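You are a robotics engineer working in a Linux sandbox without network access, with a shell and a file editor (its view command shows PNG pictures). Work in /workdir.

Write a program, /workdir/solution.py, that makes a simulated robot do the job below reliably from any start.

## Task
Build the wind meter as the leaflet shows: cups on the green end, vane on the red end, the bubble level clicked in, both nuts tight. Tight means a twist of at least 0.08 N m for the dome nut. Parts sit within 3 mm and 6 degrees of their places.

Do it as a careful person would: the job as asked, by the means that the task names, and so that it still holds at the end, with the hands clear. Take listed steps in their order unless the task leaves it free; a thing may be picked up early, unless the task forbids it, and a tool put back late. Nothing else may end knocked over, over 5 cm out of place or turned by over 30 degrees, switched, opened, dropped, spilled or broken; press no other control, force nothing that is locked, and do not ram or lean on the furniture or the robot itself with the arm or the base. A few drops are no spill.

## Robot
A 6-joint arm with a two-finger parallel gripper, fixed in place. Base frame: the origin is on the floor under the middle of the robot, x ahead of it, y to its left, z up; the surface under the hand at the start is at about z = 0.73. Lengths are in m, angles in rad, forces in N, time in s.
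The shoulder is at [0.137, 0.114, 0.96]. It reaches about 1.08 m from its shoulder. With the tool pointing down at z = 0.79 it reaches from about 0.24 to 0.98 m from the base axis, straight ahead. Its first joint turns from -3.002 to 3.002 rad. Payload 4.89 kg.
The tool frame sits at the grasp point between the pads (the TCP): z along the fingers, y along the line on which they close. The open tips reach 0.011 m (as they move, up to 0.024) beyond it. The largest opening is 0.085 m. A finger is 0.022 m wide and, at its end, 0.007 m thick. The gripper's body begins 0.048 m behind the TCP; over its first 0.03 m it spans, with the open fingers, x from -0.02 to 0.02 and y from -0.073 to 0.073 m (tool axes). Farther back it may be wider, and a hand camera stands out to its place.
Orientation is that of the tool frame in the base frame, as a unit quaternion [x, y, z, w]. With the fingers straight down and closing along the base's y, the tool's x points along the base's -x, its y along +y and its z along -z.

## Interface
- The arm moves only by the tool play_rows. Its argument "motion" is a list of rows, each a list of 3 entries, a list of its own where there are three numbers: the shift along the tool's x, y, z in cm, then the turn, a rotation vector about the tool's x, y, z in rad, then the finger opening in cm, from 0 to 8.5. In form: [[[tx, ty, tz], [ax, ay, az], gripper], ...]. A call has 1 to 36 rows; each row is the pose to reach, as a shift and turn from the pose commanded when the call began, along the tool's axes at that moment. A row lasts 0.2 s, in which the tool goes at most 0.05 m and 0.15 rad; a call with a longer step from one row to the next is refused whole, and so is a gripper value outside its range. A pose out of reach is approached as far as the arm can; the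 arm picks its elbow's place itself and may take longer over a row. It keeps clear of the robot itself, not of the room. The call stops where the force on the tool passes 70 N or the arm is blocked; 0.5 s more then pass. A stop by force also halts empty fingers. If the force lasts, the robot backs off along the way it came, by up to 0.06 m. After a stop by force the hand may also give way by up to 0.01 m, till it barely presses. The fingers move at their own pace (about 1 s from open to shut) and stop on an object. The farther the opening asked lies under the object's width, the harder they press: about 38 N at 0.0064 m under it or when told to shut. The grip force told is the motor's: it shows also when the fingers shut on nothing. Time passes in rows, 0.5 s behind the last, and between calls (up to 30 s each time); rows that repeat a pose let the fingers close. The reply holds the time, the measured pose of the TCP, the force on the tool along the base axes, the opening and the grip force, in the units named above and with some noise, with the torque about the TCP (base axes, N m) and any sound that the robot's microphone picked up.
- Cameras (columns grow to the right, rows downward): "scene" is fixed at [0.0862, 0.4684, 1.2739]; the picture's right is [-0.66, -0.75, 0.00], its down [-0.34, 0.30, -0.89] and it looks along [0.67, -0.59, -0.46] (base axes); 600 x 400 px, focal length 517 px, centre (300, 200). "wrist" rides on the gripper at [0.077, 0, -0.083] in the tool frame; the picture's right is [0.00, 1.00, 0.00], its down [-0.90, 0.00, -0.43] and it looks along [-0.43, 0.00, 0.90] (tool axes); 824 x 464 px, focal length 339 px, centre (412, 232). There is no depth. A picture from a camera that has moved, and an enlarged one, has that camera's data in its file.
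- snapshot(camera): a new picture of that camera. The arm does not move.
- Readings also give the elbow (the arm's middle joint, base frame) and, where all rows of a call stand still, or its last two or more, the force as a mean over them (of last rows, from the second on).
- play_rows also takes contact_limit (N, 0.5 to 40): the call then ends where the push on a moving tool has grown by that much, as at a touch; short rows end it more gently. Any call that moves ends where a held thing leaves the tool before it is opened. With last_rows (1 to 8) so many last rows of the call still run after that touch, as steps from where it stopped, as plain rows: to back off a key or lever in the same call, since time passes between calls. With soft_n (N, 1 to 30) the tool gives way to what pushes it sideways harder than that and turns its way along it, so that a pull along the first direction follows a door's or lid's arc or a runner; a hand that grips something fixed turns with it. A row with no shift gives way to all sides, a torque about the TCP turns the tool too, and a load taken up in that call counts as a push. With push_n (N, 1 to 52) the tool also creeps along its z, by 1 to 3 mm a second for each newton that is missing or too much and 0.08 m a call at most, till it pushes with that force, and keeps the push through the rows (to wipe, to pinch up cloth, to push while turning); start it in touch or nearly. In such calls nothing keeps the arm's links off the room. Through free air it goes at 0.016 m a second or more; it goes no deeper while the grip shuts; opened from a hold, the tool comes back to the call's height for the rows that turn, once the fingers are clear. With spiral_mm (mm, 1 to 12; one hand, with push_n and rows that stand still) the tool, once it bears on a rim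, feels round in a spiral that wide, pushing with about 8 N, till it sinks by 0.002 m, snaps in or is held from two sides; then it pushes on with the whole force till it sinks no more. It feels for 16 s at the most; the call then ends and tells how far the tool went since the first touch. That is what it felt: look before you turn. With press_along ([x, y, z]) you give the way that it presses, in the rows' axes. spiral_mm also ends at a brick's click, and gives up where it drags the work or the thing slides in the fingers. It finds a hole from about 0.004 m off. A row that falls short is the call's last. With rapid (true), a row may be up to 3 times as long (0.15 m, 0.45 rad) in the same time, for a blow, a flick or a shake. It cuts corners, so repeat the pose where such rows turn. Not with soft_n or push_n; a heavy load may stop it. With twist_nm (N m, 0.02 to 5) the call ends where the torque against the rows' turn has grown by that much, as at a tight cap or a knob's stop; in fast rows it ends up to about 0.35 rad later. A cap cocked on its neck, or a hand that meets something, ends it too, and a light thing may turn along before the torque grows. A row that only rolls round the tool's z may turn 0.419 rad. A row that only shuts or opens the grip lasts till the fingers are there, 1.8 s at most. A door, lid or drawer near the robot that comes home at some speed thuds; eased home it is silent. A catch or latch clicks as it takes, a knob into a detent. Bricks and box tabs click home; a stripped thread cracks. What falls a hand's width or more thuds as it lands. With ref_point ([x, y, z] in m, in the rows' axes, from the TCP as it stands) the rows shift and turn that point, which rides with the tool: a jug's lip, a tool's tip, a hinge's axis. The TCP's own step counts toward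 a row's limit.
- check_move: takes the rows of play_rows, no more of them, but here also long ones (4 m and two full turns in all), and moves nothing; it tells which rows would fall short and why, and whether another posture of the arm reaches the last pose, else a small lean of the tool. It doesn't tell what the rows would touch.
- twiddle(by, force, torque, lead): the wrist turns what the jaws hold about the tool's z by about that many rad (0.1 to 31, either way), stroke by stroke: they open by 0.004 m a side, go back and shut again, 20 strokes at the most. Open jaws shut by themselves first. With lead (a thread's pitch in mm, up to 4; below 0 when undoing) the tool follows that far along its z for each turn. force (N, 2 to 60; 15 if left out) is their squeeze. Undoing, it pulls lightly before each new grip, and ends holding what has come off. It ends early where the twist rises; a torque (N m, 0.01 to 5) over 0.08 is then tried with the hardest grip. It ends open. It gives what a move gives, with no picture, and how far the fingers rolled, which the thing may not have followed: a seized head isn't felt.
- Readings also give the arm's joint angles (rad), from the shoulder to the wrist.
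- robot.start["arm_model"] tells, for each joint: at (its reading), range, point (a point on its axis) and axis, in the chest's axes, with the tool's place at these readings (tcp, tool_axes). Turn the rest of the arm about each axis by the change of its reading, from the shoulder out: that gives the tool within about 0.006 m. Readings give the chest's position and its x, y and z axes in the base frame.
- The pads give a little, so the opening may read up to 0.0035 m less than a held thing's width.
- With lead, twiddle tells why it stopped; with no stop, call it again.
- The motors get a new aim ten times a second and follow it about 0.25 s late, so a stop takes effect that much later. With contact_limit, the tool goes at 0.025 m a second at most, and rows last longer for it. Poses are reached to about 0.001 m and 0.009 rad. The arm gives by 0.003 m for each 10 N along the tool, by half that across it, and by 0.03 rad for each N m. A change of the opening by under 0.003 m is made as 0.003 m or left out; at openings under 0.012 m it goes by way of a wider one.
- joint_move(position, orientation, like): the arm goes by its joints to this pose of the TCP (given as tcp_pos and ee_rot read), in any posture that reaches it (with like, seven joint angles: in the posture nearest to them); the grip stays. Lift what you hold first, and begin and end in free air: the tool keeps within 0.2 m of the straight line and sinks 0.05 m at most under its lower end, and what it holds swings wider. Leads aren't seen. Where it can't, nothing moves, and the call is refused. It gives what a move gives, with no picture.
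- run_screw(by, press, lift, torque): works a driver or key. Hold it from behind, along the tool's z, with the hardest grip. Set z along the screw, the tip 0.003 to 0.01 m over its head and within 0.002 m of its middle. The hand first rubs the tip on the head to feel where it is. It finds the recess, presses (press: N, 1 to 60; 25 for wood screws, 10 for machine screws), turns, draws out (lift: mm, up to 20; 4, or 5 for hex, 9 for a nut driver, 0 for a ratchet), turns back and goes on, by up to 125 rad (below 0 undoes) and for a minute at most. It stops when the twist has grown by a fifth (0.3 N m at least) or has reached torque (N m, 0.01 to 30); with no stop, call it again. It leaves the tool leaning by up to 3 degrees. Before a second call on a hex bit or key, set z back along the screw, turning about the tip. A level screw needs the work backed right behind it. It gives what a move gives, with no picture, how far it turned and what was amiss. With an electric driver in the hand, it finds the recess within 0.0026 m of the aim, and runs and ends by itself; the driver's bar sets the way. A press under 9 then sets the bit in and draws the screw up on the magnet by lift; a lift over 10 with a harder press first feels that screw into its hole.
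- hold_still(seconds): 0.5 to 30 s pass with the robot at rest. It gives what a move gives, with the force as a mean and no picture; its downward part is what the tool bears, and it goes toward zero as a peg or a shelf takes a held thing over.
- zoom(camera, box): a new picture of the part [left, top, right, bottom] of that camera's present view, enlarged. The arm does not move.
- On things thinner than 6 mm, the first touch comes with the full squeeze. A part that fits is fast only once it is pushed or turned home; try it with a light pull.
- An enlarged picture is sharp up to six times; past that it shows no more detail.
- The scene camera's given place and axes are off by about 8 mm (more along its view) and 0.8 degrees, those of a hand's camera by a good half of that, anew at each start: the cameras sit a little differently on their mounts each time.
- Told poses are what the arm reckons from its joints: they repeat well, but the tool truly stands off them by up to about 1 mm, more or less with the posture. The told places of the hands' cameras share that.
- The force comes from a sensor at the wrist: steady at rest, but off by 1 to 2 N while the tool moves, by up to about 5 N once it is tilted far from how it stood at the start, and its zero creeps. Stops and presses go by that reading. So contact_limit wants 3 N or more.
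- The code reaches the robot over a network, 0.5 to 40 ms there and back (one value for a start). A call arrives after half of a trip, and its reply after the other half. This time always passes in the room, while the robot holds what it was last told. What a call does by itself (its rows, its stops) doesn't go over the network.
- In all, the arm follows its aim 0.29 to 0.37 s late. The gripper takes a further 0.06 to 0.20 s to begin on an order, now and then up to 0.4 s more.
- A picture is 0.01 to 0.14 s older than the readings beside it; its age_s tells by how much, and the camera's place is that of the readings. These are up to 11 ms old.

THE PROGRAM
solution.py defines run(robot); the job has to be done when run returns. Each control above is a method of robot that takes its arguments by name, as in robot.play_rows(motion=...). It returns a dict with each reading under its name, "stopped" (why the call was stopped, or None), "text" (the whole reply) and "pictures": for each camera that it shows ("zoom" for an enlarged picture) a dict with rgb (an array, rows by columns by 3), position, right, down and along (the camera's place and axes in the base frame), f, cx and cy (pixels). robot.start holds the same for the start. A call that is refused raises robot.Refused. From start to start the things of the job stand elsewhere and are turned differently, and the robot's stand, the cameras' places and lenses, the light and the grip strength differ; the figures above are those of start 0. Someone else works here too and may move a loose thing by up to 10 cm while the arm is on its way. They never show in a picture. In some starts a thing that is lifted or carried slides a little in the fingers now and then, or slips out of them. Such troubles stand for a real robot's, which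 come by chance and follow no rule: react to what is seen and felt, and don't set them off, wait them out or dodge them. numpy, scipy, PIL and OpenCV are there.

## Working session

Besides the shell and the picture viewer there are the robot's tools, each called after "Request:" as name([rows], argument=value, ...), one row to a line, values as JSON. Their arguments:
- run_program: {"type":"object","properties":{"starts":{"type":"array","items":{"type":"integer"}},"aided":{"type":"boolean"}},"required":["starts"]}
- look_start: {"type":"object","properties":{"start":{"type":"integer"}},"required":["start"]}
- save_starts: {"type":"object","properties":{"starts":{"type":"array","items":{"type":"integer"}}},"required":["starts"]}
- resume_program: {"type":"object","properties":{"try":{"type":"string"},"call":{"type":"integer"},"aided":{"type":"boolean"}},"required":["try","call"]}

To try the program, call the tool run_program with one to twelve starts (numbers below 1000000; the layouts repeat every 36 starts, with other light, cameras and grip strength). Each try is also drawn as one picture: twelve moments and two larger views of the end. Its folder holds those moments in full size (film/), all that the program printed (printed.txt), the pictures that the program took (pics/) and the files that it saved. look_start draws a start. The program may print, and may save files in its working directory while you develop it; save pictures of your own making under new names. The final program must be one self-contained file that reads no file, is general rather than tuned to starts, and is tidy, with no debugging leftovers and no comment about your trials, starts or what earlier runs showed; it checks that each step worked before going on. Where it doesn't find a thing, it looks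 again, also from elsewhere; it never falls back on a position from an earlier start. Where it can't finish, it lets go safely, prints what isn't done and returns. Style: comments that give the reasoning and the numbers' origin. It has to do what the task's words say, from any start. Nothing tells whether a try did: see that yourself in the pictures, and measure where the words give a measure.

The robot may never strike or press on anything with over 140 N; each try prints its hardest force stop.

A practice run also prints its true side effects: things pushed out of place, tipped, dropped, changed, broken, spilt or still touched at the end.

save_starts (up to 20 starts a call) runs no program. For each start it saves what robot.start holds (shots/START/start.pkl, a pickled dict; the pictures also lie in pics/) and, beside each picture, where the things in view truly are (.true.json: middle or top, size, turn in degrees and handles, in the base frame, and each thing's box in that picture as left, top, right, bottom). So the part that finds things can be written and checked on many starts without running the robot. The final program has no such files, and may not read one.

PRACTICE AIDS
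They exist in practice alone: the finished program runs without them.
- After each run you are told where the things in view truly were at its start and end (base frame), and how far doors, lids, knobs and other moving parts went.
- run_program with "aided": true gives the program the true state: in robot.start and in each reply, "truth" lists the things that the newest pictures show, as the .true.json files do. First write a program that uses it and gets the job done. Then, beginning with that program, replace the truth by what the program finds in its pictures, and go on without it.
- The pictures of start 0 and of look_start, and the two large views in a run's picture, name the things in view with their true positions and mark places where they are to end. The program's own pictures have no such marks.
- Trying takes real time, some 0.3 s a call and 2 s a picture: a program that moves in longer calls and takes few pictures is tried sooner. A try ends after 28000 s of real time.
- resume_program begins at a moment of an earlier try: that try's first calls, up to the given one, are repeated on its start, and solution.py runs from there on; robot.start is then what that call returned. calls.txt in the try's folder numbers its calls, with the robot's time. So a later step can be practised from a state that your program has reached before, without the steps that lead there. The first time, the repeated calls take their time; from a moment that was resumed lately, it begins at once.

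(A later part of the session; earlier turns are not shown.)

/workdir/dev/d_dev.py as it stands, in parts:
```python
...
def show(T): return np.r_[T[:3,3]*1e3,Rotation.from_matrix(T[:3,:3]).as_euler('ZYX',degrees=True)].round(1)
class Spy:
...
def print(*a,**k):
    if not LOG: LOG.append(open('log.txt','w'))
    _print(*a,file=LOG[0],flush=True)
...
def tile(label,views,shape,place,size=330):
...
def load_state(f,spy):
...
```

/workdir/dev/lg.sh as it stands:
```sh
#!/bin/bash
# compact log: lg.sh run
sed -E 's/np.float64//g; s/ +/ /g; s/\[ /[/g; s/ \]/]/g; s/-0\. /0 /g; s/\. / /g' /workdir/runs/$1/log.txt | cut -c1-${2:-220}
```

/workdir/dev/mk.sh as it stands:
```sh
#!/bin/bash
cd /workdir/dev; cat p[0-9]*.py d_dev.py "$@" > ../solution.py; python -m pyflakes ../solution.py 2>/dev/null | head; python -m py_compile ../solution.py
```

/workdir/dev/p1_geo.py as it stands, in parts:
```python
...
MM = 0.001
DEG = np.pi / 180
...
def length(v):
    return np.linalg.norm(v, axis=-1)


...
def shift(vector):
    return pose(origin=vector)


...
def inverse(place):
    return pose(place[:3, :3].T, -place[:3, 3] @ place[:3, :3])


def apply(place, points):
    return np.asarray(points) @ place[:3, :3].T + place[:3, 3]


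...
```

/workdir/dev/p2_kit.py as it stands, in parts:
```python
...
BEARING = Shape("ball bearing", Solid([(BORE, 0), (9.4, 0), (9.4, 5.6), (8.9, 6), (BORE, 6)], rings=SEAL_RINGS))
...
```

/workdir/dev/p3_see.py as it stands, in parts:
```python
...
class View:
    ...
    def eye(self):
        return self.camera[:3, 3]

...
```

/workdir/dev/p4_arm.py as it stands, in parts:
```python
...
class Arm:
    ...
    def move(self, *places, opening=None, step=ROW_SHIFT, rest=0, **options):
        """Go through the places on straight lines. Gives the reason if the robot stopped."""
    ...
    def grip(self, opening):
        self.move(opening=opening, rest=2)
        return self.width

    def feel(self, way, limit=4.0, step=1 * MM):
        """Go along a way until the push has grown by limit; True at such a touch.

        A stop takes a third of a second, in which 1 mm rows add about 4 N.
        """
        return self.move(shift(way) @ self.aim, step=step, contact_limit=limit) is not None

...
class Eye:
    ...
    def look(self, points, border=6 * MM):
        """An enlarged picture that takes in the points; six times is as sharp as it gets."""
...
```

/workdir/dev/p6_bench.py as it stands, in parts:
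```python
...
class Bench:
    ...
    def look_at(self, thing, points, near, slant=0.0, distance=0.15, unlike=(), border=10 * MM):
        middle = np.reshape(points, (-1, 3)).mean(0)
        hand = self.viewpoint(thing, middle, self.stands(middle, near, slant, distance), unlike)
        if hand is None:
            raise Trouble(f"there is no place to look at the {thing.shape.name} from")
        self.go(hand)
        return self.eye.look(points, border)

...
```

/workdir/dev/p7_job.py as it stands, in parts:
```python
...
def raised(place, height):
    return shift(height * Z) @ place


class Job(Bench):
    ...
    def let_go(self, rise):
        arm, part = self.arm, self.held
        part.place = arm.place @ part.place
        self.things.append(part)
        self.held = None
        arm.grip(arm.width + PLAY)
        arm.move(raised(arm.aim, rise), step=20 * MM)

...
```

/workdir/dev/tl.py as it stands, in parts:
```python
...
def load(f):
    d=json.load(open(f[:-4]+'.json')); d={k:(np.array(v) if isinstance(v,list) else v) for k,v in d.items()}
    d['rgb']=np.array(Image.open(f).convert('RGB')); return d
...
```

View /workdir/pics/m.png

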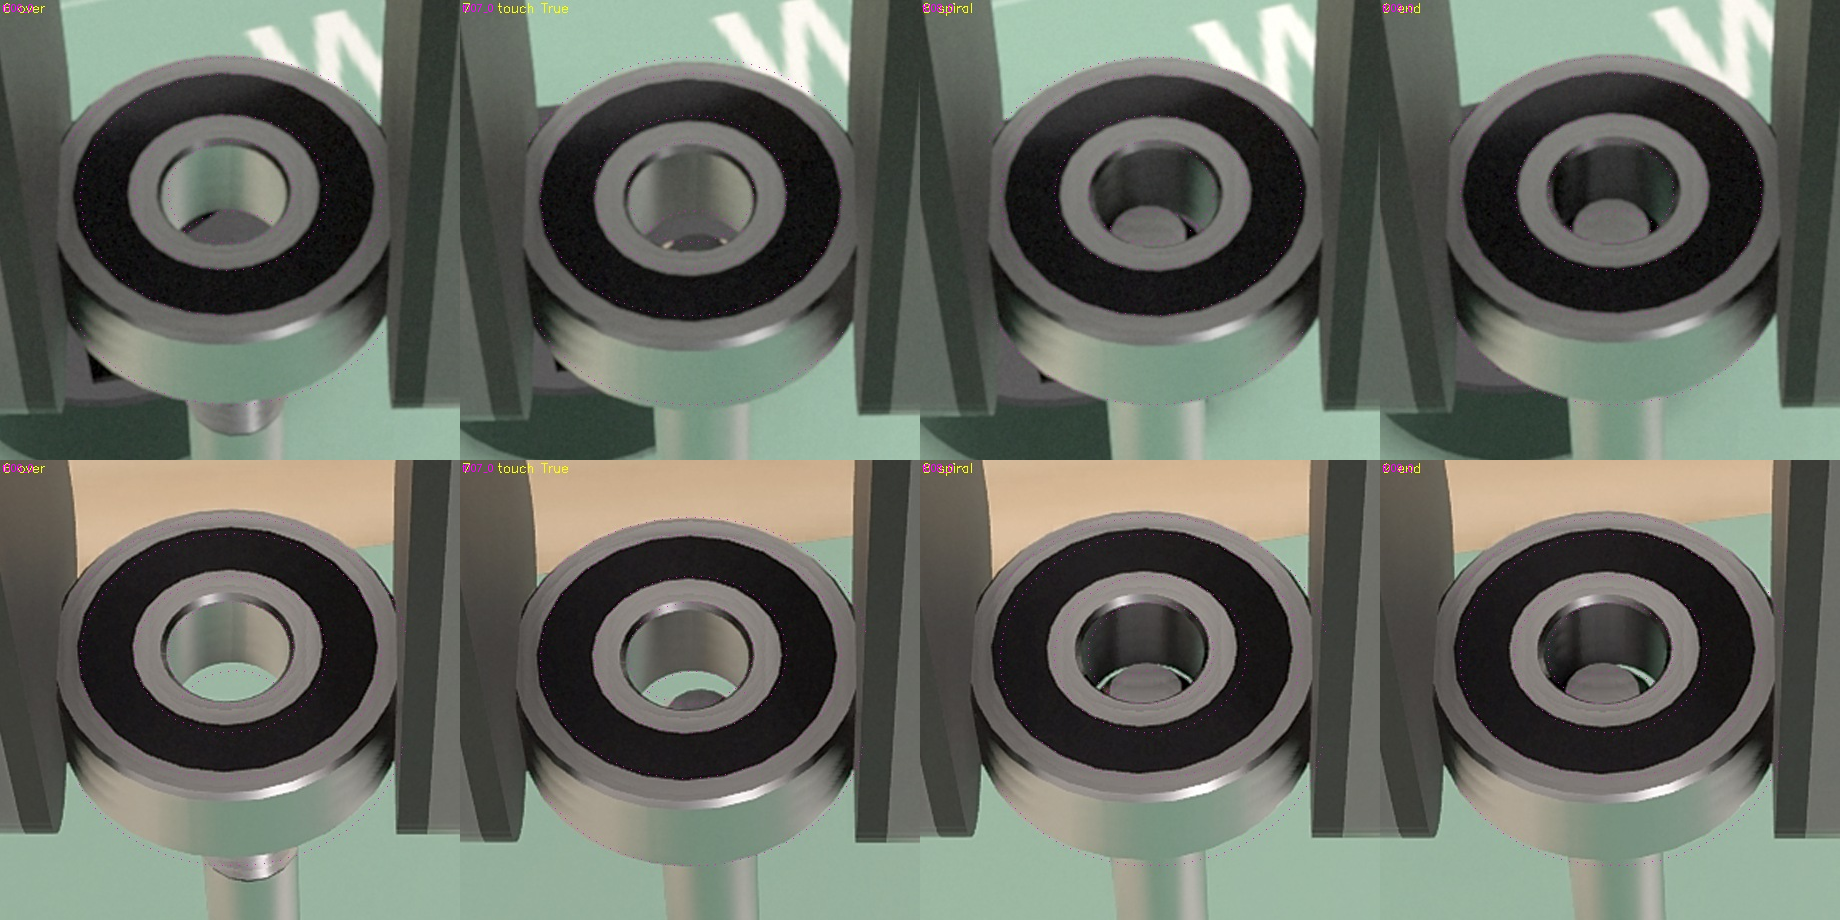

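View /workdir/pics/m2.png

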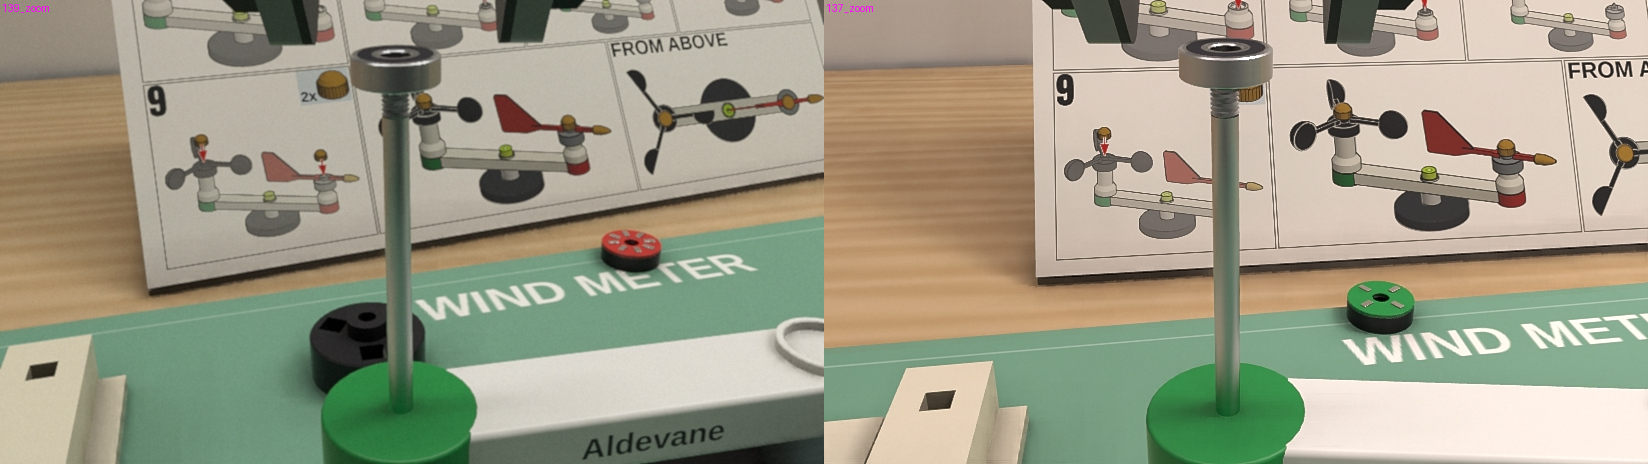

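```bash
cd /workdir; dev/lg.sh 012_start8 200 | sed -n '/cup hub call/,$p' | grep -v 'tile\|CONTACT$' | cut -c1-150 | awk '/##/ || /TOUCH|press|twidd|seated|near|touch|eased|heard|roll/' | head -120
```

```text
## cup hub call 293 t 562.4
## cup hub call 313 t 594.1
 TOUCH at entry [-0.5 0.2 36.5 -0.2 -0.1 0.1] [0.23 0.25 2.09]
 press [-0.5 0.2 36.5 -0.2 -0.1 0.1] [-0.56 0.39 4.71]
 press [-0.5 0.2 36.5 -0.2 -0.1 0.1] [-0.97 0.51 6.53]
 press [-0.6 0.2 36.4 -0.2 -0.1 0.1] [-1.25 0.56 8.31]
 press [-1 0.3 36.3 -0.2 0 0.1] [-1.09 0.98 9.85]
 press [-0.8 0.3 36.4 -0.2 0.1 0.2] [-0.56 1.8 10.11]
 press [-1.1 0.5 36.2 -0.2 0.2 0.3] [-0.56 2.81 13.28]
 press [-1.1 0.6 36.1 -0.2 0.2 0.3] [-0.32 2.65 13.13]
 press [-1.5 0.8 35.9 -0.2 0.2 0.3] [-0.46 3.43 14.73]
## vane hub call 352 t 667.4
 TOUCH at entry [-0.1 -0.2 35 0.1 0.2 0.3] [-0.05 0.86 0.92]
 press [-0.1 -0.2 34.9 0.1 0.2 0.3] [-0.14 0.86 3.3]
 press [0 -0.1 34.9 0.1 0.2 0.4] [-0.54 1.01 5.21]
 press [0 -0.1 34.9 0.1 0.2 0.4] [-0.82 1.19 7.07]
 press [0 0 34.9 0.1 0.2 0.4] [-1.21 1.28 8.88]
 press [0.3 0.2 34.7 0.1 0.1 0.4] [-1.35 0.92 10.44]
 press [1 0.5 34.2 0.1 0.1 0.4] [-1.17 0.17 11.77]
 press [0.6 0.5 34.4 0.1 0 0.5] [-0.57 -0.46 12.61]
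 press [1.2 0.6 34.1 0.1 -0.1 0.5] [-1.06 -0.98 13.97]
 press [1.8 1 33.4 0.1 -0.3 0.4] [-1.06 -1.8 15.13]
## wind cup call 391 t 716.2
## wind cup call 413 t 751.9
 touch [0.9 0.5 7 0 0.1 0.1] [0.48 1.18 1.78]
 press [1.3 0.2 5.9 0 0.1 0.1] [0.06 1.04 1.85]
 press [1.2 0.1 4.9 0 0.1 0.1] [0.42 0.59 2.32]
 press [1.3 0.1 4.1 0 0.1 0.1] [0.76 0.12 2.7]
 press [1.1 0.6 3.4 0 0.1 0.1] [0.55 -1.95 3.22]
 press [1.1 -0.1 2.9 0 0.1 0.1] [1.94 -1.63 3.25]
 press [1.2 -0.1 1.2 0 0.1 0.1] [0.16 -1.24 2.78]
 press [1.2 0.3 0.4 0 0.1 0.1] [-0.27 -2.41 3.11]
 press [1.3 0 -1 -0.1 0.1 -0.] [1.3 -2.94 2.32]
 press [1.4 0 -1.9 0 0.1 0.1] [0.75 -0.97 2.55]
 press [1.5 0.5 -2.4 0 0.1 0.1] [0.49 -2.68 3.11]
 press [1.5 -0.3 -3.6 0 0.1 0.1] [1.98 -1.92 2.6]
 press [1.4 -0.1 -3.8 0 0.1 0.1] [-0.04 -2.78 3.63]
 press [1.5 -0.3 -5.6 0 0.1 0.1] [1.49 -1.91 3.07]
 press [1.4 -0.1 -6 0 0.1 0.1] [0.19 -3.06 3.7]
 press [1.8 -0.1 -7.7 0 0.1 0.1] [0.76 -1.42 2.26]
 press [1.8 0.7 -8.4 0 0.1 0.1] [0.83 -2.51 2.78]
 press [1.8 0.6 -9.6 0 0.1 0.1] [0.27 -2.13 3.1]
 press [1.7 0.7 -10.7 0 0.1 0.1] [0.12 -2.26 3.39]
 press [1.8 0.6 -10.9 0 0.1 0.1] [0.5 -0.33 4.23]
 press [2.1 0.1 -12.2 0 0.1 0.1] [0.64 -2.25 4.54]
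 eased [2.1 0.1 -12 -0.1 0.2 0.] [-0.75 -1.87 1.7]
## vane tail call 485 t 864.6
 touch [-0.6 0.4 -2.3 -0.1 0 -0.1] [0.36 1.64 0.54]
 press [-0.6 0.5 -3.7 -0.1 0 -0.1] [-0.06 1.47 0.39]
 press [-0.8 0.4 -4.7 -0.1 0 -0.1] [0.22 1.64 0.33]
 press [-0.7 0 -5.5 -0.1 0 -0.1] [-0.31 1.43 0.37]
 press [-0.6 0.5 -6.5 -0.1 0 -0.1] [-0.57 0.9 0.27]
 press [-0.8 0.4 -7.6 -0.1 0 -0.1] [-0.86 0.8 0.39]
 press [-0.3 0.3 -8.6 -0.1 0 -0.1] [-0.68 0.81 0.11]
 press [-0.5 0.2 -9.7 -0.1 0 -0.1] [-0.75 0.75 0.7]
 press [-0.4 0.1 -10.9 -0.1 0 -0.1] [-0.54 1.07 0.68]
 press [-0.4 0 -11.9 -0.1 0 -0.1] [-0.65 1.15 0.5]
 press [-0.4 0 -12.7 -0.1 0 -0.1] [-0.39 1.28 0.59]
 press [-0.2 0.1 -13.4 -0.1 0 -0.1] [-0.18 1.91 1.17]
 press [0.1 0.1 -13.8 -0.1 0 -0.1] [0.74 2.87 2.85]
 press [0.8 0 -15.3 -0.1 -0.1 -0.1] [1.16 3.55 3.41]
 press [0.9 0 -15.8 0 -0.2 -0.1] [1.5 4.69 4.75]
 press [1 -0.3 -16.4 0 -0.2 -0.1] [1.51 4.7 4.87]
 press [1.5 -0.2 -16.8 0.1 -0.2 -0.2] [2.05 4.87 5.85]
 press [2 -0.5 -17.9 0.1 -0.2 -0.1] [2.13 4.9 5.81]
 press [1.7 -0.5 -18.6 0 -0.3 -0.1] [1.99 5.88 6.5]
 press [1.3 -0.5 -19 0 -0.3 -0.1] [2.04 5.94 6.52]
 press [2.5 -0.7 -20.4 0 -0.3 -0.1] [2.24 6 6.51]
 eased [1.6 -0.4 -19.7 0 -0.2 -0.1] [2.29 4.6 1.52]
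## vane pointer call 557 t 960.1
 touch [-0.4 -0.5 -0.8 0.1 0.2 -0.2] [0.74 -0.07 0.85]
 press [-0.4 -0.5 -0.8 0.1 0.2 -0.2] [0.74 0.49 3.12]
 press [-0.3 -0.3 -0.9 0.1 0.2 -0.2] [0.53 0.67 5.13]
 press [-0.3 -0.1 -0.9 0.1 0.2 -0.2] [0.32 0.79 7.05]
 press [-0.1 0.2 -1.1 0.2 0.1 -0.1] [0.14 0.52 8.65]
 press [0.2 0.9 -1.6 0.2 0.3 -0.2] [-0.04 0 9.93]
 press [-0.1 0.8 -1.4 0.2 0.2 -0.1] [0.46 -1.21 10.88]
 press [0.3 0.9 -1.8 0.2 0.2 -0.1] [0.01 -1.92 12.62]
 press [0.6 1.4 -2 0 0.2 0.1] [-0.16 -2.39 13.51]
 press [1.1 1.7 -2.8 0 0.3 0.2] [0.18 -2.81 14.53]
 press [1 1.7 -2.8 0 0.3 0.2] [0.44 -3.88 15.5]
 eased [-0.6 0.9 -1 0.2 0.2 -0.1] [1.94 0.65 6.99]
## dome nut call 608 t 1030.6
 TOUCH at entry [0 -0.1 13.2 0 0.1 -0.3] [0.07 0.86 1.38]
 press [0 -0.1 13.1 0 0.1 -0.3] [-0.18 0.99 3.72]
 press [0 -0.1 13.1 0 0.1 -0.3] [-0.48 0.96 5.52]
 press [0 -0.1 13.1 0 0.1 -0.3] [-0.79 1.02 7.32]
 press [0 -0.1 13.1 0 0.1 -0.3] [-1.03 1.14 9.09]
 press [0 0.2 12.9 0 0 -0.1] [-0.89 1.46 10.67]
 press [0.1 0.2 13 0 0.2 -0.1] [-0.57 2.55 12.66]
 press [-0.5 1 12.6 0 0 0.] [1.49 1.97 12.92]
 press [-0.4 1 12.3 -0.1 0 0.] [0.41 2.57 13.76]
 press [-0.2 1.1 10.7 -0.1 0 0.] [0.39 2.51 13.69]
 press [0 0.6 9.3 -0.1 0 0.] [0.66 2.04 12.37]
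 press [0.2 0.7 7.9 -0.1 0 0.] [-0.48 2.33 11.43]
 press [0 0.5 7.9 -0.1 0 -0.1] [1.16 2.47 11.97]
 press [0 0.7 7.8 -0.1 0.1 -0.2] [0.05 3.65 13.92]
 press [-0.6 0.9 7.2 -0.1 0 -0.1] [1.31 3.71 14.89]
 [658 twiddle] heard: thud | fingers rolled: 17.453 | strokes: 7
heard: thud
fingers rolled: 17.453
 twiddled [-0.4 2.4 3.4 -99.7 -0.7 0.3] [0.44 0.71 0.68]
 [660 twiddle] fingers rolled: 15.708 | strokes: 6
fingers rolled: 15.708
 twiddled [-0.5 1.9 3.6 -99.1 -0.4 -0.2] [1.48 1.15 0.33]
 [662 twiddle] fingers rolled: 15.708 | strokes: 6
fingers rolled: 15.708
 twiddled [-0.5 2.1 3.9 -98.9 0.8 -0.2] [0.6 1.22 0.3]
 [664 twiddle] fingers rolled: 15.708 | strokes: 6
fingers rolled: 15.708
 twiddled [-0.6 2.3 3.4 -97.9 0.3 -0.] [0.09 1.19 0.77]
## dome nut call 667 t 1370.2
 TOUCH at entry [0 -0.3 12.1 -0.3 0.2 -0.1] [0.55 0.78 0.47]
 press [0 -0.3 12.1 -0.3 0.2 -0.1] [0.38 0.8 2.83]
 press [-0.1 -0.3 12.1 -0.3 0.2 -0.1] [0 0.93 4.7]
 press [-0.1 -0.4 12.1 -0.3 0.3 -0.2] [-0.36 1.12 6.6]
 press [-0.2 -0.5 12 -0.3 0.3 -0.2] [-0.62 1.12 8.39]
 press [-0.4 -0.9 11.7 -0.3 0.3 -0.4] [-0.45 0.56 9.72]
 press [-0.4 -0.6 11.4 -0.4 0.3 -0.4] [1.05 0.3 9.53]
 press [-0.5 -0.6 11.1 -0.3 0.4 -0.4] [0.14 -0.97 11.96]
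```

View /workdir/pics/leaf.png

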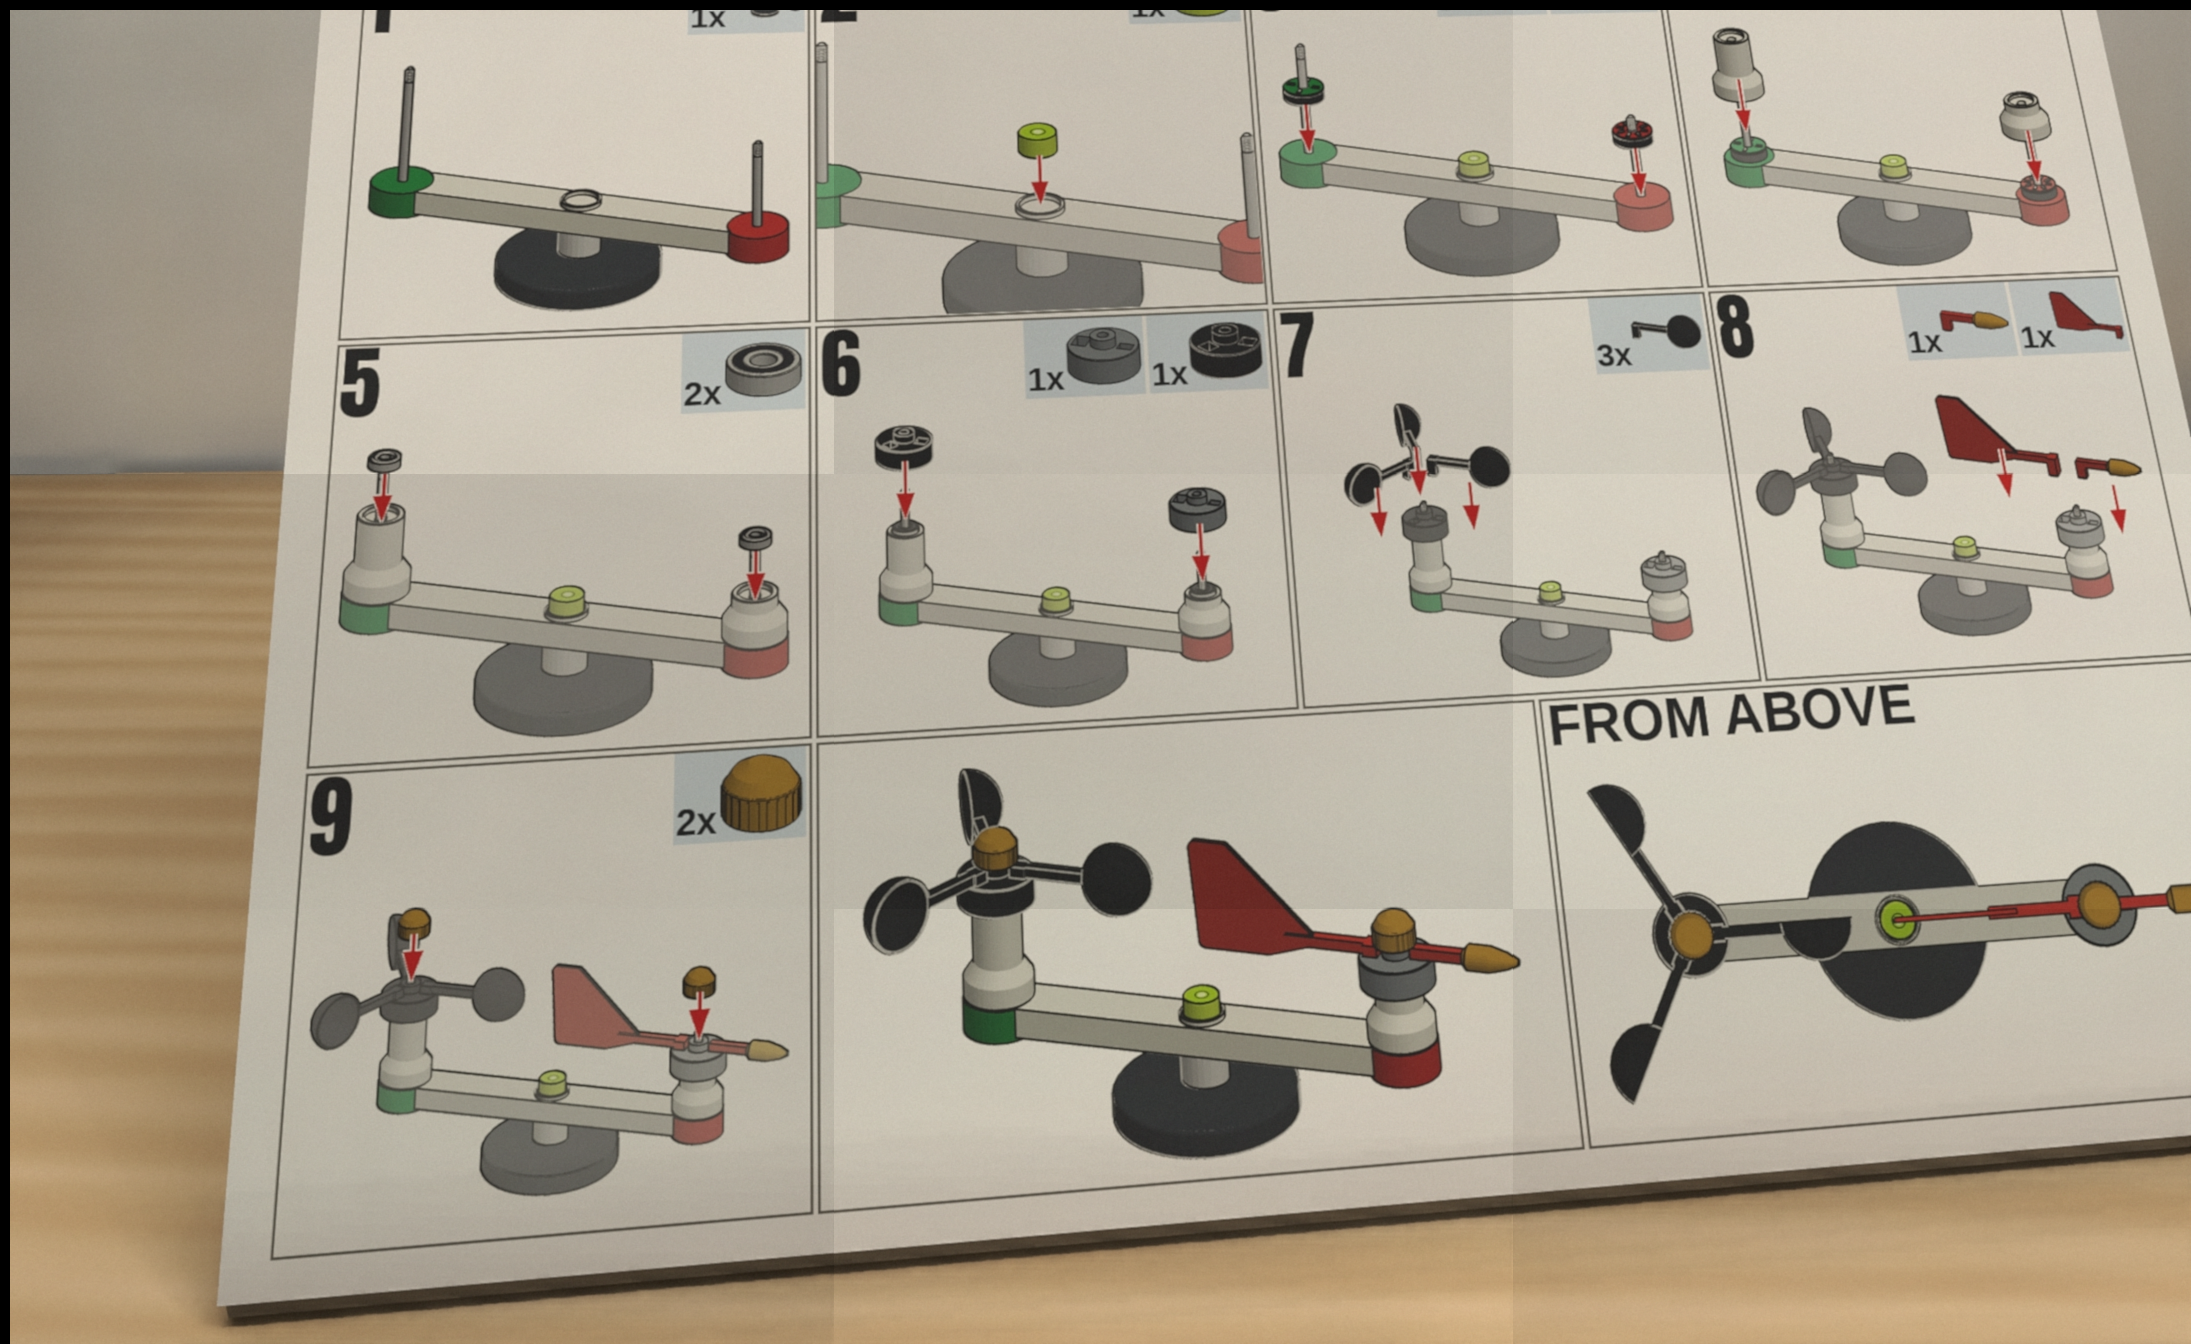

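```bash
cd /workdir; for r in 002 003 004 005 006 008 009; do echo == $r; wc -l runs/${r}_start0/printed.txt; done; grep -l -i 'lattice\|0.1 mm\|small' runs/00*/solution.py; sed -n 1,60p runs/009_start0/printed.txt | cut -c1-200; tail -30 runs/009_start0/solution.py
```

```text
== 002
36 runs/002_start0/printed.txt
== 003
13 runs/003_start0/printed.txt
== 004
0 runs/004_start0/printed.txt
== 005
0 runs/005_start0/printed.txt
== 006
0 runs/006_start0/printed.txt
== 008
31 runs/008_start0/printed.txt
== 009
42 runs/009_start0/printed.txt
first [-0.2 -0.2 -0.1] [ 1.8229  0.8256 -2.9382]
   corr [-0.2 -0.3  0. ] [ 1.8229  0.8256 -2.9382]
   corr [ 0.3  0.6 -0.3] [-3.8146 -6.1181  5.1752]
   corr [ 0.3 -0.4  0.3] [-4.298   4.6411 -1.1148]
first [0.3 0.  0.4] [ 1.8724 -0.705   2.6928]
   corr [-0.4 -0.5 -0.5] [ 1.8724 -0.705   2.6928]
   corr [0.6 0.4 0.9] [ 1.8715 -0.7047 -5.4991]
   corr [-0.4 -0.4 -0.6] [2.5774 1.1674 2.6928]
first [ 0.5  0.2 -0.3] [-4.2071  5.8598  2.6928]
   corr [-0.8  0.   0.4] [-2.8187 -7.4859 -5.4991]
   corr [0.2 0.7 0.4] [2.5774 1.1674 2.6928]
   corr [ 0.2 -0.8 -0.9] [2.5774 1.1674 2.6928]
0.3 [0. 0. 0.]
0.3 [0. 0. 0.]
0.3 [-0.6  0.6  0. ]
-0.3 [0.1 0.  0.1]
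-0.3 [ 0.5 -0.8  0.1]
1.0 [-0.7  0.7  0. ]
-1.0 [ 0.8 -0.6  0.3]
[ 0.7687 -0.0397  0.8313] [ 0.  -2.6  4.5]
[ 0.7686 -0.0397  0.8314] [ 0.3 -1.9  8.2]
[ 0.7687 -0.0393  0.8312] [ 0.  -0.7 12.2]
[ 0.7688 -0.0392  0.8312] [-0.1  1.  16.5]
[ 0.7692 -0.0391  0.831 ] [-0.9  2.7 20.7]
[ 0.7693 -0.0387  0.8307] [-1.1  4.2 23. ]
[-0.2539  0.326   2.0874  0.8425 -1.3169 -1.5708]
[-0.2539  0.3259  2.0873  0.8424 -1.3169 -1.5708]
None
None
[-0.2535  0.326   2.0873  0.8425 -1.3173  1.5708]
[-0.2535  0.3261  2.0874  0.8426 -1.3173  1.5708]
clock: 54.8
tcp_pos: [0.7201, 0.0303, 0.9697]
ee_rot: [0.499, -0.499, 0.502, -0.5]
ft_force: [0.2, -2.5, 3.3]
ft_torque: [0.03, 0.46, 0.39]
grip_width: 0.0
grasp_force: 30.9
joint angles: [-0.253, 0.328, 0.0, 2.089, 0.852, -1.319, 1.571]
elbow: [0.1938, -0.0271, 1.362]
chest position: [0.0001, -0.0001, 0.96]
chest axes: [[1.0, 0.0, 0.0], [0.0, 1.0, 0.0], [0.0, 0.0, 1.0]]
    def err(p,R): return (a.p-p)*1e3, Rot.from_matrix(a.R@R.T).as_rotvec()*1e3
    sc=robot.start['pictures']['scene']
    P=np.array([.62,0.0,.92]); az=np.arctan2(*(P-sc['position'])[1::-1])
    for y,g in((az+np.pi/2,1.),(az,1.),(az,4.2)):
        R=down(y); a.go(P,R,grip=g,hold=3); print('first',*err(P,R))
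        for i in range(3):
            a.go(P,R); print('   corr',*err(P,R))
        u,v=proj(sc,P+[0,0,.07]); robot.zoom(camera='scene',box=[int(u-150),int(v-100),int(u+150),int(v+100)])
    R=down(0); a.go(P,R,grip=0)
    for d in (.0003,.0003,.0003,-.0003,-.0003,.001,-.001):
        p0=a.p; a.take(robot.play_rows(motion=[[[d*100,0,0],[0,0,0],0]])); print(d*1e3,(a.p-p0)*1e3)
    # look at the shafts
    for S in ([.768,-.01,.83],[.768,-.24,.82]):
        a.go([a.p[0],a.p[1],.96]); view(a,S,.27,0,1.05,.2,half=.05); view(a,np.array(S)+[0,0,.035],.2,0,.9,.2,half=.02)
    a.go([a.p[0],a.p[1],.96])
    a.go([.768,-.04,.93],down(0)); a.go([.768,-.04,.825],down(0))
    r=a.go([.768,-.04,.80],contact_limit=3); print(a.p,a.F)
    for i in range(5):
        a.take(robot.play_rows(motion=[[[0,0,.2],[0,0,0],0]]*3)); print(a.p,a.F)
    a.go([.768,-.04,.95],down(0))
    a.go([.70,.03,1.0],down(0))
    Rh=down(0,np.pi/2)@rotv([0,0,np.pi/2]); 
    for Rh in (Rh,Rh@rotv([0,0,np.pi])):
      for q6 in (-2,0,2):
        s=k.ik(np.array([.72,.03,.97]),Rh,q()+[0,0,0,-1.57,-3.14,0]-[0,0,0,0,0,q()[5]-q6]); print(s)
    like=np.insert(s,2,0)
    try:
        r=a.take(robot.joint_move(position=[.72,.03,.97],orientation=Rot.from_matrix(Rh).as_quat().tolist(),like=like.tolist())); print(r['text'])
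    except robot.Refused as e: print('refused',e)
    robot.snapshot(camera='scene')
```

```bash
cd /workdir/dev; cat >> d_dev.py <<'E'
def resume_state(spy,pattern):
    import glob
    best=None
    for f in glob.glob('/workdir/runs/'+pattern):
        job=load_state(f,spy); d=length(job.arm.place[:3,3]-spy.start['tcp_pos'])
        if best is None or d<best[0]: best=(d,f)
    print('resumed',best); return load_state(best[1],spy)
E
cat > e4.py <<'E'

def run(robot):
    spy=Spy(robot); job=resume_state(spy,'013_*/state_*.pkl'); arm=job.arm; part=job.held; entry=job.entry
    rel=lambda: (inverse(entry)@arm.place@part.place)[:3,3]
    def state(w,pic=False,rest=True):
        if rest: arm.move(rest=2)
        print('  ',w,show(inverse(entry)@arm.place@part.place),arm.force)
        if pic:
            v=job.eye.look(apply(arm.place,part.points),10*MM); tile(w,[v],BEARING,arm.place@part.place,460)
    at=lambda x,y,z: entry@shift([x*MM,y*MM,z*MM])@inverse(part.place)
    rng=np.random.default_rng(0); L=[]
    for k in range(50):
        g=shift(rng.uniform(-1.2,1.2,3)*MM)@at(0,0,8); arm.move(g,rest=1); L.append((g,arm.place))
    pickle.dump(L,open('lattice.pkl','wb'))
    def dither(push,r):
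        arm.move(at(0,0,2)); arm.feel(-6*MM*Z,3,1*MM); state('touch'); z=rel()[2]/MM-1
        for k in range(26):
            a=k*2.4; rr=r*(.5,1)[k%2]
            z+=np.clip((arm.force[2]-push)/2.2,-1.5,1.5)
            arm.move(at(rr*np.cos(a),rr*np.sin(a),z),rest=2); state('d %.1f %.1f %.1f'%(rr*np.cos(a),rr*np.sin(a),z),rest=False)
            if rel()[2]<-7*MM: break
        state('after',True)
        if rel()[2]<-4*MM:
            for k in range(4): arm.move(at(0,0,rel()[2]/MM-4),step=2*MM); state('slide')
        arm.move(at(0,0,4),step=4*MM); state('off')
    dither(3,1.0)
    dither(6,1.3)
E
./mk.sh e4.py
```

```text
(no output)
```

Request:
resume_program(try="013_start0", call=48)

```text
start 0: the program ran to its end; ended at 274 s after 116 calls; force stops 0; side effects: wd cup bearing is still touched; picture: runs/014_start0/film.png
truly, at the start (base frame, m): cross arm on its foot middle [0.768, -0.125, 0.806], turned -90.0 degrees; speed sensor middle [0.67, 0.191, 0.742], turned 94.0 degrees; tall housing middle [0.61, 0.115, 0.763], turned 170.0 degrees; ball bearing middle [0.653, 0.055, 0.752], turned -90.0 degrees; cup hub middle [0.861, -0.017, 0.749], turned 176.0 degrees; wind cup middle [0.839, 0.267, 0.744], turned 168.0 degrees; wind cup middle [0.8, 0.126, 0.764], turned 90.0 degrees; wind cup middle [0.738, 0.126, 0.764], turned 90.0 degrees; direction sensor middle [0.911, -0.152, 0.742], turned 79.0 degrees; short housing middle [0.603, -0.113, 0.752], turned -30.0 degrees; ball bearing middle [0.653, -0.305, 0.752], turned -90.0 degrees; vane hub middle [0.672, -0.397, 0.749], turned -54.0 degrees; vane tail middle [0.756, -0.39, 0.783], turned -90.0 degrees; vane pointer middle [0.831, -0.367, 0.761], turned -90.0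 degrees; dome nut middle [0.598, 0.217, 0.747], turned 125.0 degrees; dome nut middle [0.579, -0.266, 0.747], turned 99.0 degrees
truly, at the end (base frame, m): cross arm on its foot middle [0.767, -0.124, 0.806], turned -90.0 degrees; speed sensor middle [0.67, 0.191, 0.742], turned 94.0 degrees; tall housing middle [0.61, 0.115, 0.763], turned 170.0 degrees; ball bearing middle [0.768, -0.009, 0.88], turned -88.0 degrees; cup hub middle [0.861, -0.017, 0.749], turned 176.0 degrees; wind cup middle [0.839, 0.267, 0.744], turned 168.0 degrees; wind cup middle [0.8, 0.126, 0.764], turned 90.0 degrees; wind cup middle [0.738, 0.126, 0.764], turned 90.0 degrees; direction sensor middle [0.911, -0.152, 0.742], turned 79.0 degrees; short housing middle [0.603, -0.113, 0.752], turned -30.0 degrees; ball bearing middle [0.653, -0.305, 0.752], turned -90.0 degrees; vane hub middle [0.672, -0.397, 0.749], turned -54.0 degrees; vane tail middle [0.756, -0.39, 0.783], turned -90.0 degrees; vane pointer middle [0.831, -0.367, 0.761], turned -90.0 degrees; dome nut middle [0.598, 0.217, 0.747], turned 125.0 degrees; dome nut middle [0.579, -0.266, 0.747], turned 99.0 degrees
```

```bash
cd /workdir; dev/lg.sh 014_start0 160; python - <<'E'
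exec(open('/workdir/dev/tl.py').read())
L=pickle.load(open('/workdir/runs/014_start0/lattice.pkl','rb'))
G=np.array([g[:3,3] for g,p in L])*1e3; P=np.array([p[:3,3] for g,p in L])*1e3
print((P-G).mean(0),(P-G).std(0))
U=np.round(P-P.mean(0),1); U=U[np.lexsort(U.T[::-1])]
print(' '.join(str(tuple(float(x) for x in u)) for u in U))
E
```

```text
resumed ((0.0002449489742783078), '/workdir/runs/013_start0/state_48.pkl')
 [100 play_rows] stopped in row 6: CONTACT
 touch [0.3 0 -0.6 -0.1 0 -0.2] [0.99 -0.75 -0.23]
 d 0.5 0.0 -3.0 [0.4 -0.1 -0.7 -0.1 0.1 -0.2] [-1.47 0.64 3.78]
 d -0.7 0.7 -2.7 [0.4 0 -0.7 -0.1 -0.1 -0.3] [1.44 -1.64 3.34]
 d 0.0 -0.5 -2.5 [0.4 0 -0.7 -0.1 0 -0.2] [-0.01 -0.59 3.68]
 d 0.6 0.8 -2.2 [0.6 0.1 -0.8 -0.1 0.1 -0.2] [-1.21 -1.77 3.9]
 d -0.5 -0.1 -1.8 [0.6 0.1 -0.7 0 -0.1 -0.1] [2.18 0.86 2.09]
 d 0.8 -0.5 -2.2 [0.6 0 -0.8 -0.1 0.2 -0.] [-0.52 1.3 2.82]
 d -0.1 0.5 -2.3 [0.6 0 -0.8 -0.1 0 -0.2] [0.51 0.09 4.35]
 d -0.5 -0.9 -1.7 [0.5 0 -0.8 -0.1 -0.1 -0.1] [2.61 1.45 2.18]
 d 0.5 0.2 -2.1 [0.6 -0.1 -0.8 -0.1 0 -0.2] [1.25 0.18 2.31]
 d -0.9 0.4 -2.4 [0.5 0 -0.8 -0.1 -0.1 -0.2] [2.29 -1.11 3.84]
 d 0.2 -0.5 -2.0 [0.5 0 -0.8 -0.1 0 -0.2] [1.15 -0.14 2.43]
 d 0.3 1.0 -2.3 [0.5 0.1 -0.9 -0.1 0.1 -0.2] [-0.75 -1.26 4.41]
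 d -0.4 -0.3 -1.6 [0.5 0 -0.8 -0.1 -0.1 -0.1] [2.45 1.2 2.34]
 d 1.0 -0.2 -1.9 [0.5 0 -0.8 0 0.2 -0.] [-0.46 1.41 2.91]
 d -0.3 0.4 -2.0 [0.5 -0.1 -0.8 -0.1 0 -0.2] [1.18 0.14 2.59]
 d -0.1 -1.0 -2.1 [0.4 -0.1 -0.8 -0.1 -0.1 -0.1] [2.71 1.51 2.31]
 d 0.4 0.3 -2.5 [0.5 -0.1 -0.9 -0.1 0 -0.2] [0.75 0.27 4.36]
 d -1.0 0.0 -1.8 [0.1 0 -0.9 0 -0.3 -0.1] [3.85 0.24 2.18]
 d 0.4 -0.4 -2.2 [0.1 0 -0.9 -0.1 0.2 0.1] [-0.26 1.22 2.91]
 d -0.0 1.0 -2.3 [0.1 0 -0.9 -0.1 0.1 -0.2] [-0.36 -1.46 2.79]
 d -0.3 -0.4 -2.4 [0.2 -0.1 -0.9 -0.1 0 -0.2] [0.61 -0.18 4.53]
 d 1.0 0.1 -1.7 [0.3 0 -0.9 -0.1 0.2 -0.1] [-2.03 -0.39 3.25]
 d -0.4 0.3 -1.5 [0.4 0 -0.9 -0.1 0 -0.2] [1.13 -0.19 2.64]
 d 0.2 -1.0 -1.7 [0.2 -0.1 -0.9 -0.1 0.1 0.1] [1.05 2.58 2.76]
 d 0.2 0.4 -1.8 [0.3 -0.1 -0.9 0 0 -0.2] [1.23 0.02 2.52]
 d -1.0 -0.3 -2.0 [0.2 -0.1 -0.9 0 -0.1 -0.1] [2.7 1.28 2.36]
 after [0.2 -0.1 -0.9 0 0 -0.1] [2.61 1.39 2.29]
 tile 1 after
 off [-0.1 -0.4 3.8 0 0 -0.2] [0.51 -0.21 -0.51]
 [133 play_rows] stopped in row 6: CONTACT
 touch [0.2 -0.6 -0.9 0 0 -0.2] [1.34 -0.28 -0.94]
 d 0.7 0.0 -3.4 [0.3 -0.4 -1 -0.1 0.1 -0.2] [-1.16 -1.5 3.04]
 d -1.0 0.9 -4.7 [0.5 -0.2 -1.3 0 -0.2 -0.2] [0.89 -0.95 6.08]
 d 0.1 -0.6 -4.7 [0.5 -0.4 -1.2 0 0 -0.2] [-0.42 -0.45 5.22]
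 d 0.8 1.0 -5.0 [1.3 0.1 -1.6 -0.1 -0.1 -0.2] [-1.15 -0.53 6.73]
 d -0.6 -0.1 -4.7 [1.2 -0.2 -1.5 0 -0.4 -0.2] [2.36 -0.53 4.82]
 d 1.1 -0.7 -5.2 [1.3 -0.2 -1.6 -0.1 0.1 -0.] [-2.17 1.48 7.21]
 d -0.2 0.6 -4.7 [1.3 -0.2 -1.6 0 -0.1 -0.3] [0.76 -1.17 4.85]
 d -0.6 -1.2 -5.2 [1.3 -0.3 -1.6 -0.1 -0.3 0.] [1.91 2.92 6.51]
 d 0.6 0.2 -5.0 [1.4 -0.2 -1.7 -0.1 -0.1 -0.2] [-1.05 0.54 6.97]
 d -1.2 0.5 -4.5 [0.5 0.1 -1.5 0 -0.4 -0.2] [3.45 -0.43 4.52]
 d 0.3 -0.6 -5.2 [0.6 0.1 -1.5 0 -0.3 -0.1] [0.75 1.81 6.85]
 d 0.4 1.2 -4.8 [0.7 0.6 -1.7 -0.1 -0.1 -0.3] [-0.04 -1.3 5.09]
 d -0.6 -0.3 -5.2 [0.8 0.2 -1.5 -0.1 -0.3 -0.1] [0.34 1 7.44]
 d 1.3 -0.3 -4.6 [0.8 0.1 -1.5 -0.1 0.1 -0.] [-2.1 1.58 6.07]
 d -0.4 0.5 -4.6 [0.8 0.1 -1.5 -0.2 -0.1 -0.3] [1.05 -0.91 5.12]
 d -0.2 -1.3 -5.0 [0.8 0 -1.5 -0.1 -0.3 0.] [2.56 2.95 5.07]
 d 0.5 0.4 -5.4 [0.9 0.1 -1.6 -0.1 -0.1 -0.2] [-0.82 0.73 7.27]
 d -1.3 0.1 -4.8 [0.8 0.1 -1.6 0 -0.4 -0.1] [2.9 0.39 4.94]
 d 0.5 -0.5 -5.3 [0.8 0.1 -1.6 0 -0.3 -0.1] [0.68 1.88 7.07]
 d -0.1 1.3 -4.8 [0.8 0.1 -1.6 0 -0.2 -0.2] [1.27 -0.96 5.09]
 d -0.4 -0.5 -5.2 [0.8 0.1 -1.6 0 -0.3 -0.1] [0.79 1.52 7.04]
 d 1.3 0.2 -4.7 [0.8 0 -1.6 0 0 -0.2] [-0.52 0.33 5.46]
 d -0.5 0.4 -5.0 [0.8 0.1 -1.6 -0.1 -0.2 -0.3] [1.18 -1.03 5.07]
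 d 0.3 -1.3 -5.4 [0.9 0 -1.7 0 0 0.1] [-0.89 2.82 7.51]
 d 0.3 0.6 -4.7 [0.9 0 -1.7 -0.1 0 -0.2] [-0.49 0.44 5.44]
 d -1.2 -0.4 -5.0 [0.9 0.1 -1.7 0 -0.4 -0.1] [2.93 0.38 4.83]
 after [0.8 0.1 -1.7 0 -0.4 -0.1] [2.78 0.39 4.79]
 tile 2 after
 off [0 0 3.4 -0.1 0.1 -0.2] [0.28 0.37 -0.59]
[ 0.3165 -0.0877 -0.1147] [0.2776 0.321  0.2974]
(-1.4, 0.3, 0.7) (-1.3, -0.3, 0.1) (-1.2, 0.4, 0.6) (-1.2, 0.8, -1.3) (-1.1, 0.6, 0.6) (-1.1, 0.8, -0.1) (-1.0, 0.8, -1.2) (-0.9, 1.3, -0.1) (-0.8, -1.1, -1.0) (-0.8, 0.2, -1.2) (-0.7, 0.3, 0.9) (-0.6, -0.9, -1.0) (-0.6, 0.7, 0.4) (-0.5, -1.1, 0.0) (-0.5, -0.2, 0.6) (-0.5, 0.3, -0.6) (-0.4, -0.1, 0.4) (-0.4, 0.3, 1.4) (-0.3, 0.2, 0.6) (-0.2, -0.1, 1.0) (-0.2, -0.0, -0.3) (-0.1, 0.7, -0.1) (-0.0, 0.6, 0.8) (0.1, -0.5, -0.2) (0.1, 0.4, -0.3) (0.1, 0.9, -0.6) (0.2, -0.8, -1.1) (0.2, 0.9, -0.6) (0.3, -0.5, -0.8) (0.3, 0.8, 0.6) (0.4, -0.9, 0.8) (0.4, 0.7, -0.1) (0.5, -0.6, -0.2) (0.5, -0.6, 0.7) (0.5, -0.5, -0.3) (0.5, -0.5, -0.2) (0.5, -0.3, -0.9) (0.5, -0.3, -0.9) (0.6, -0.6, 0.9) (0.8, -0.2, 0.7) (0.9, -1.5, 0.8) (0.9, 0.1, 0.5) (1.0, -1.4, 0.7) (1.0, -1.1, 0.3) (1.0, -1.0, -1.1) (1.1, 0.5, 0.3) (1.1, 1.4, 1.1) (1.2, 0.2, -0.6) (1.3, 0.4, -1.4) (1.5, 0.9, -1.3)
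```

```bash
cd /workdir/dev; cat > e4.py <<'E'

def run(robot):
    spy=Spy(robot); job=resume_state(spy,'013_*/state_*.pkl'); arm=job.arm; part=job.held; entry=job.entry
    rel=lambda: (inverse(entry)@arm.place@part.place)[:3,3]
    def state(w,pic=False,rest=True):
        if rest: arm.move(rest=2)
        print('  ',w,show(inverse(entry)@arm.place@part.place),arm.force,round(arm.width*1e3,1))
        if pic:
            v=job.eye.look(apply(arm.place,part.points),10*MM); tile(w,[v],BEARING,arm.place@part.place,460)
    at=lambda x,y,z: entry@shift([x*MM,y*MM,z*MM])@inverse(part.place)
    print('tool in entry',show(inverse(entry)@arm.place))
    arm.move(at(0,0,2)); arm.feel(-6*MM*Z,3,1*MM); state('touch',True)
    arm.grip(23*MM); state('open',True)
    arm.move(at(0,0,-2)); state('lower',True)
    arm.grip(11*MM); state('shut',True)
    for k in range(22):
        arm.move(raised(arm.aim,-1.2*MM),rest=2); state('push %d'%k,k%3==2,rest=False)
        if arm.force[2]>32: break
    arm.move(raised(arm.aim,arm.force[2]/2.2*MM),step=2*MM); state('eased',True)
    job.let_go(40*MM)
    job.look_at(job.cross_arm,apply(entry,[(0,0,-.04),(0,0,.01)]),arm.aim,75*DEG,.15)
E
./mk.sh e4.py
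```

```text
(no output)
```

Request:
resume_program(try="013_start0", call=48)

```text
start 0: the program ran to its end; ended at 188 s after 49 calls; force stops 0; side effects: none; picture: runs/015_start0/film.png
truly, at the start (base frame, m): cross arm on its foot middle [0.768, -0.125, 0.806], turned -90.0 degrees; speed sensor middle [0.67, 0.191, 0.742], turned 94.0 degrees; tall housing middle [0.61, 0.115, 0.763], turned 170.0 degrees; ball bearing middle [0.653, 0.055, 0.752], turned -90.0 degrees; cup hub middle [0.861, -0.017, 0.749], turned 176.0 degrees; wind cup middle [0.839, 0.267, 0.744], turned 168.0 degrees; wind cup middle [0.8, 0.126, 0.764], turned 90.0 degrees; wind cup middle [0.738, 0.126, 0.764], turned 90.0 degrees; direction sensor middle [0.911, -0.152, 0.742], turned 79.0 degrees; short housing middle [0.603, -0.113, 0.752], turned -30.0 degrees; ball bearing middle [0.653, -0.305, 0.752], turned -90.0 degrees; vane hub middle [0.672, -0.397, 0.749], turned -54.0 degrees; vane tail middle [0.756, -0.39, 0.783], turned -90.0 degrees; vane pointer middle [0.831, -0.367, 0.761], turned -90.0 degrees; dome nut middle [0.598, 0.217, 0.747], turned 125.0 degrees; dome nut middle [0.579, -0.266, 0.747], turned 99.0 degrees
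truly, at the end (base frame, m): cross arm on its foot middle [0.768, -0.125, 0.806], turned -91.0 degrees; speed sensor middle [0.67, 0.191, 0.742], turned 94.0 degrees; tall housing middle [0.61, 0.115, 0.763], turned 170.0 degrees; ball bearing middle [0.769, -0.01, 0.858], turned -88.0 degrees; cup hub middle [0.861, -0.017, 0.749], turned 176.0 degrees; wind cup middle [0.839, 0.267, 0.744], turned 168.0 degrees; wind cup middle [0.8, 0.126, 0.764], turned 90.0 degrees; wind cup middle [0.738, 0.126, 0.764], turned 90.0 degrees; direction sensor middle [0.911, -0.152, 0.742], turned 79.0 degrees; short housing middle [0.603, -0.113, 0.752], turned -30.0 degrees; ball bearing middle [0.653, -0.305, 0.752], turned -90.0 degrees; vane hub middle [0.672, -0.397, 0.749], turned -54.0 degrees; vane tail middle [0.756, -0.39, 0.783], turned -90.0 degrees; vane pointer middle [0.831, -0.367, 0.761], turned -90.0 degrees; dome nut middle [0.598, 0.217, 0.747], turned 125.0 degrees; dome nut middle [0.579, -0.266, 0.747], turned 99.0 degrees
```

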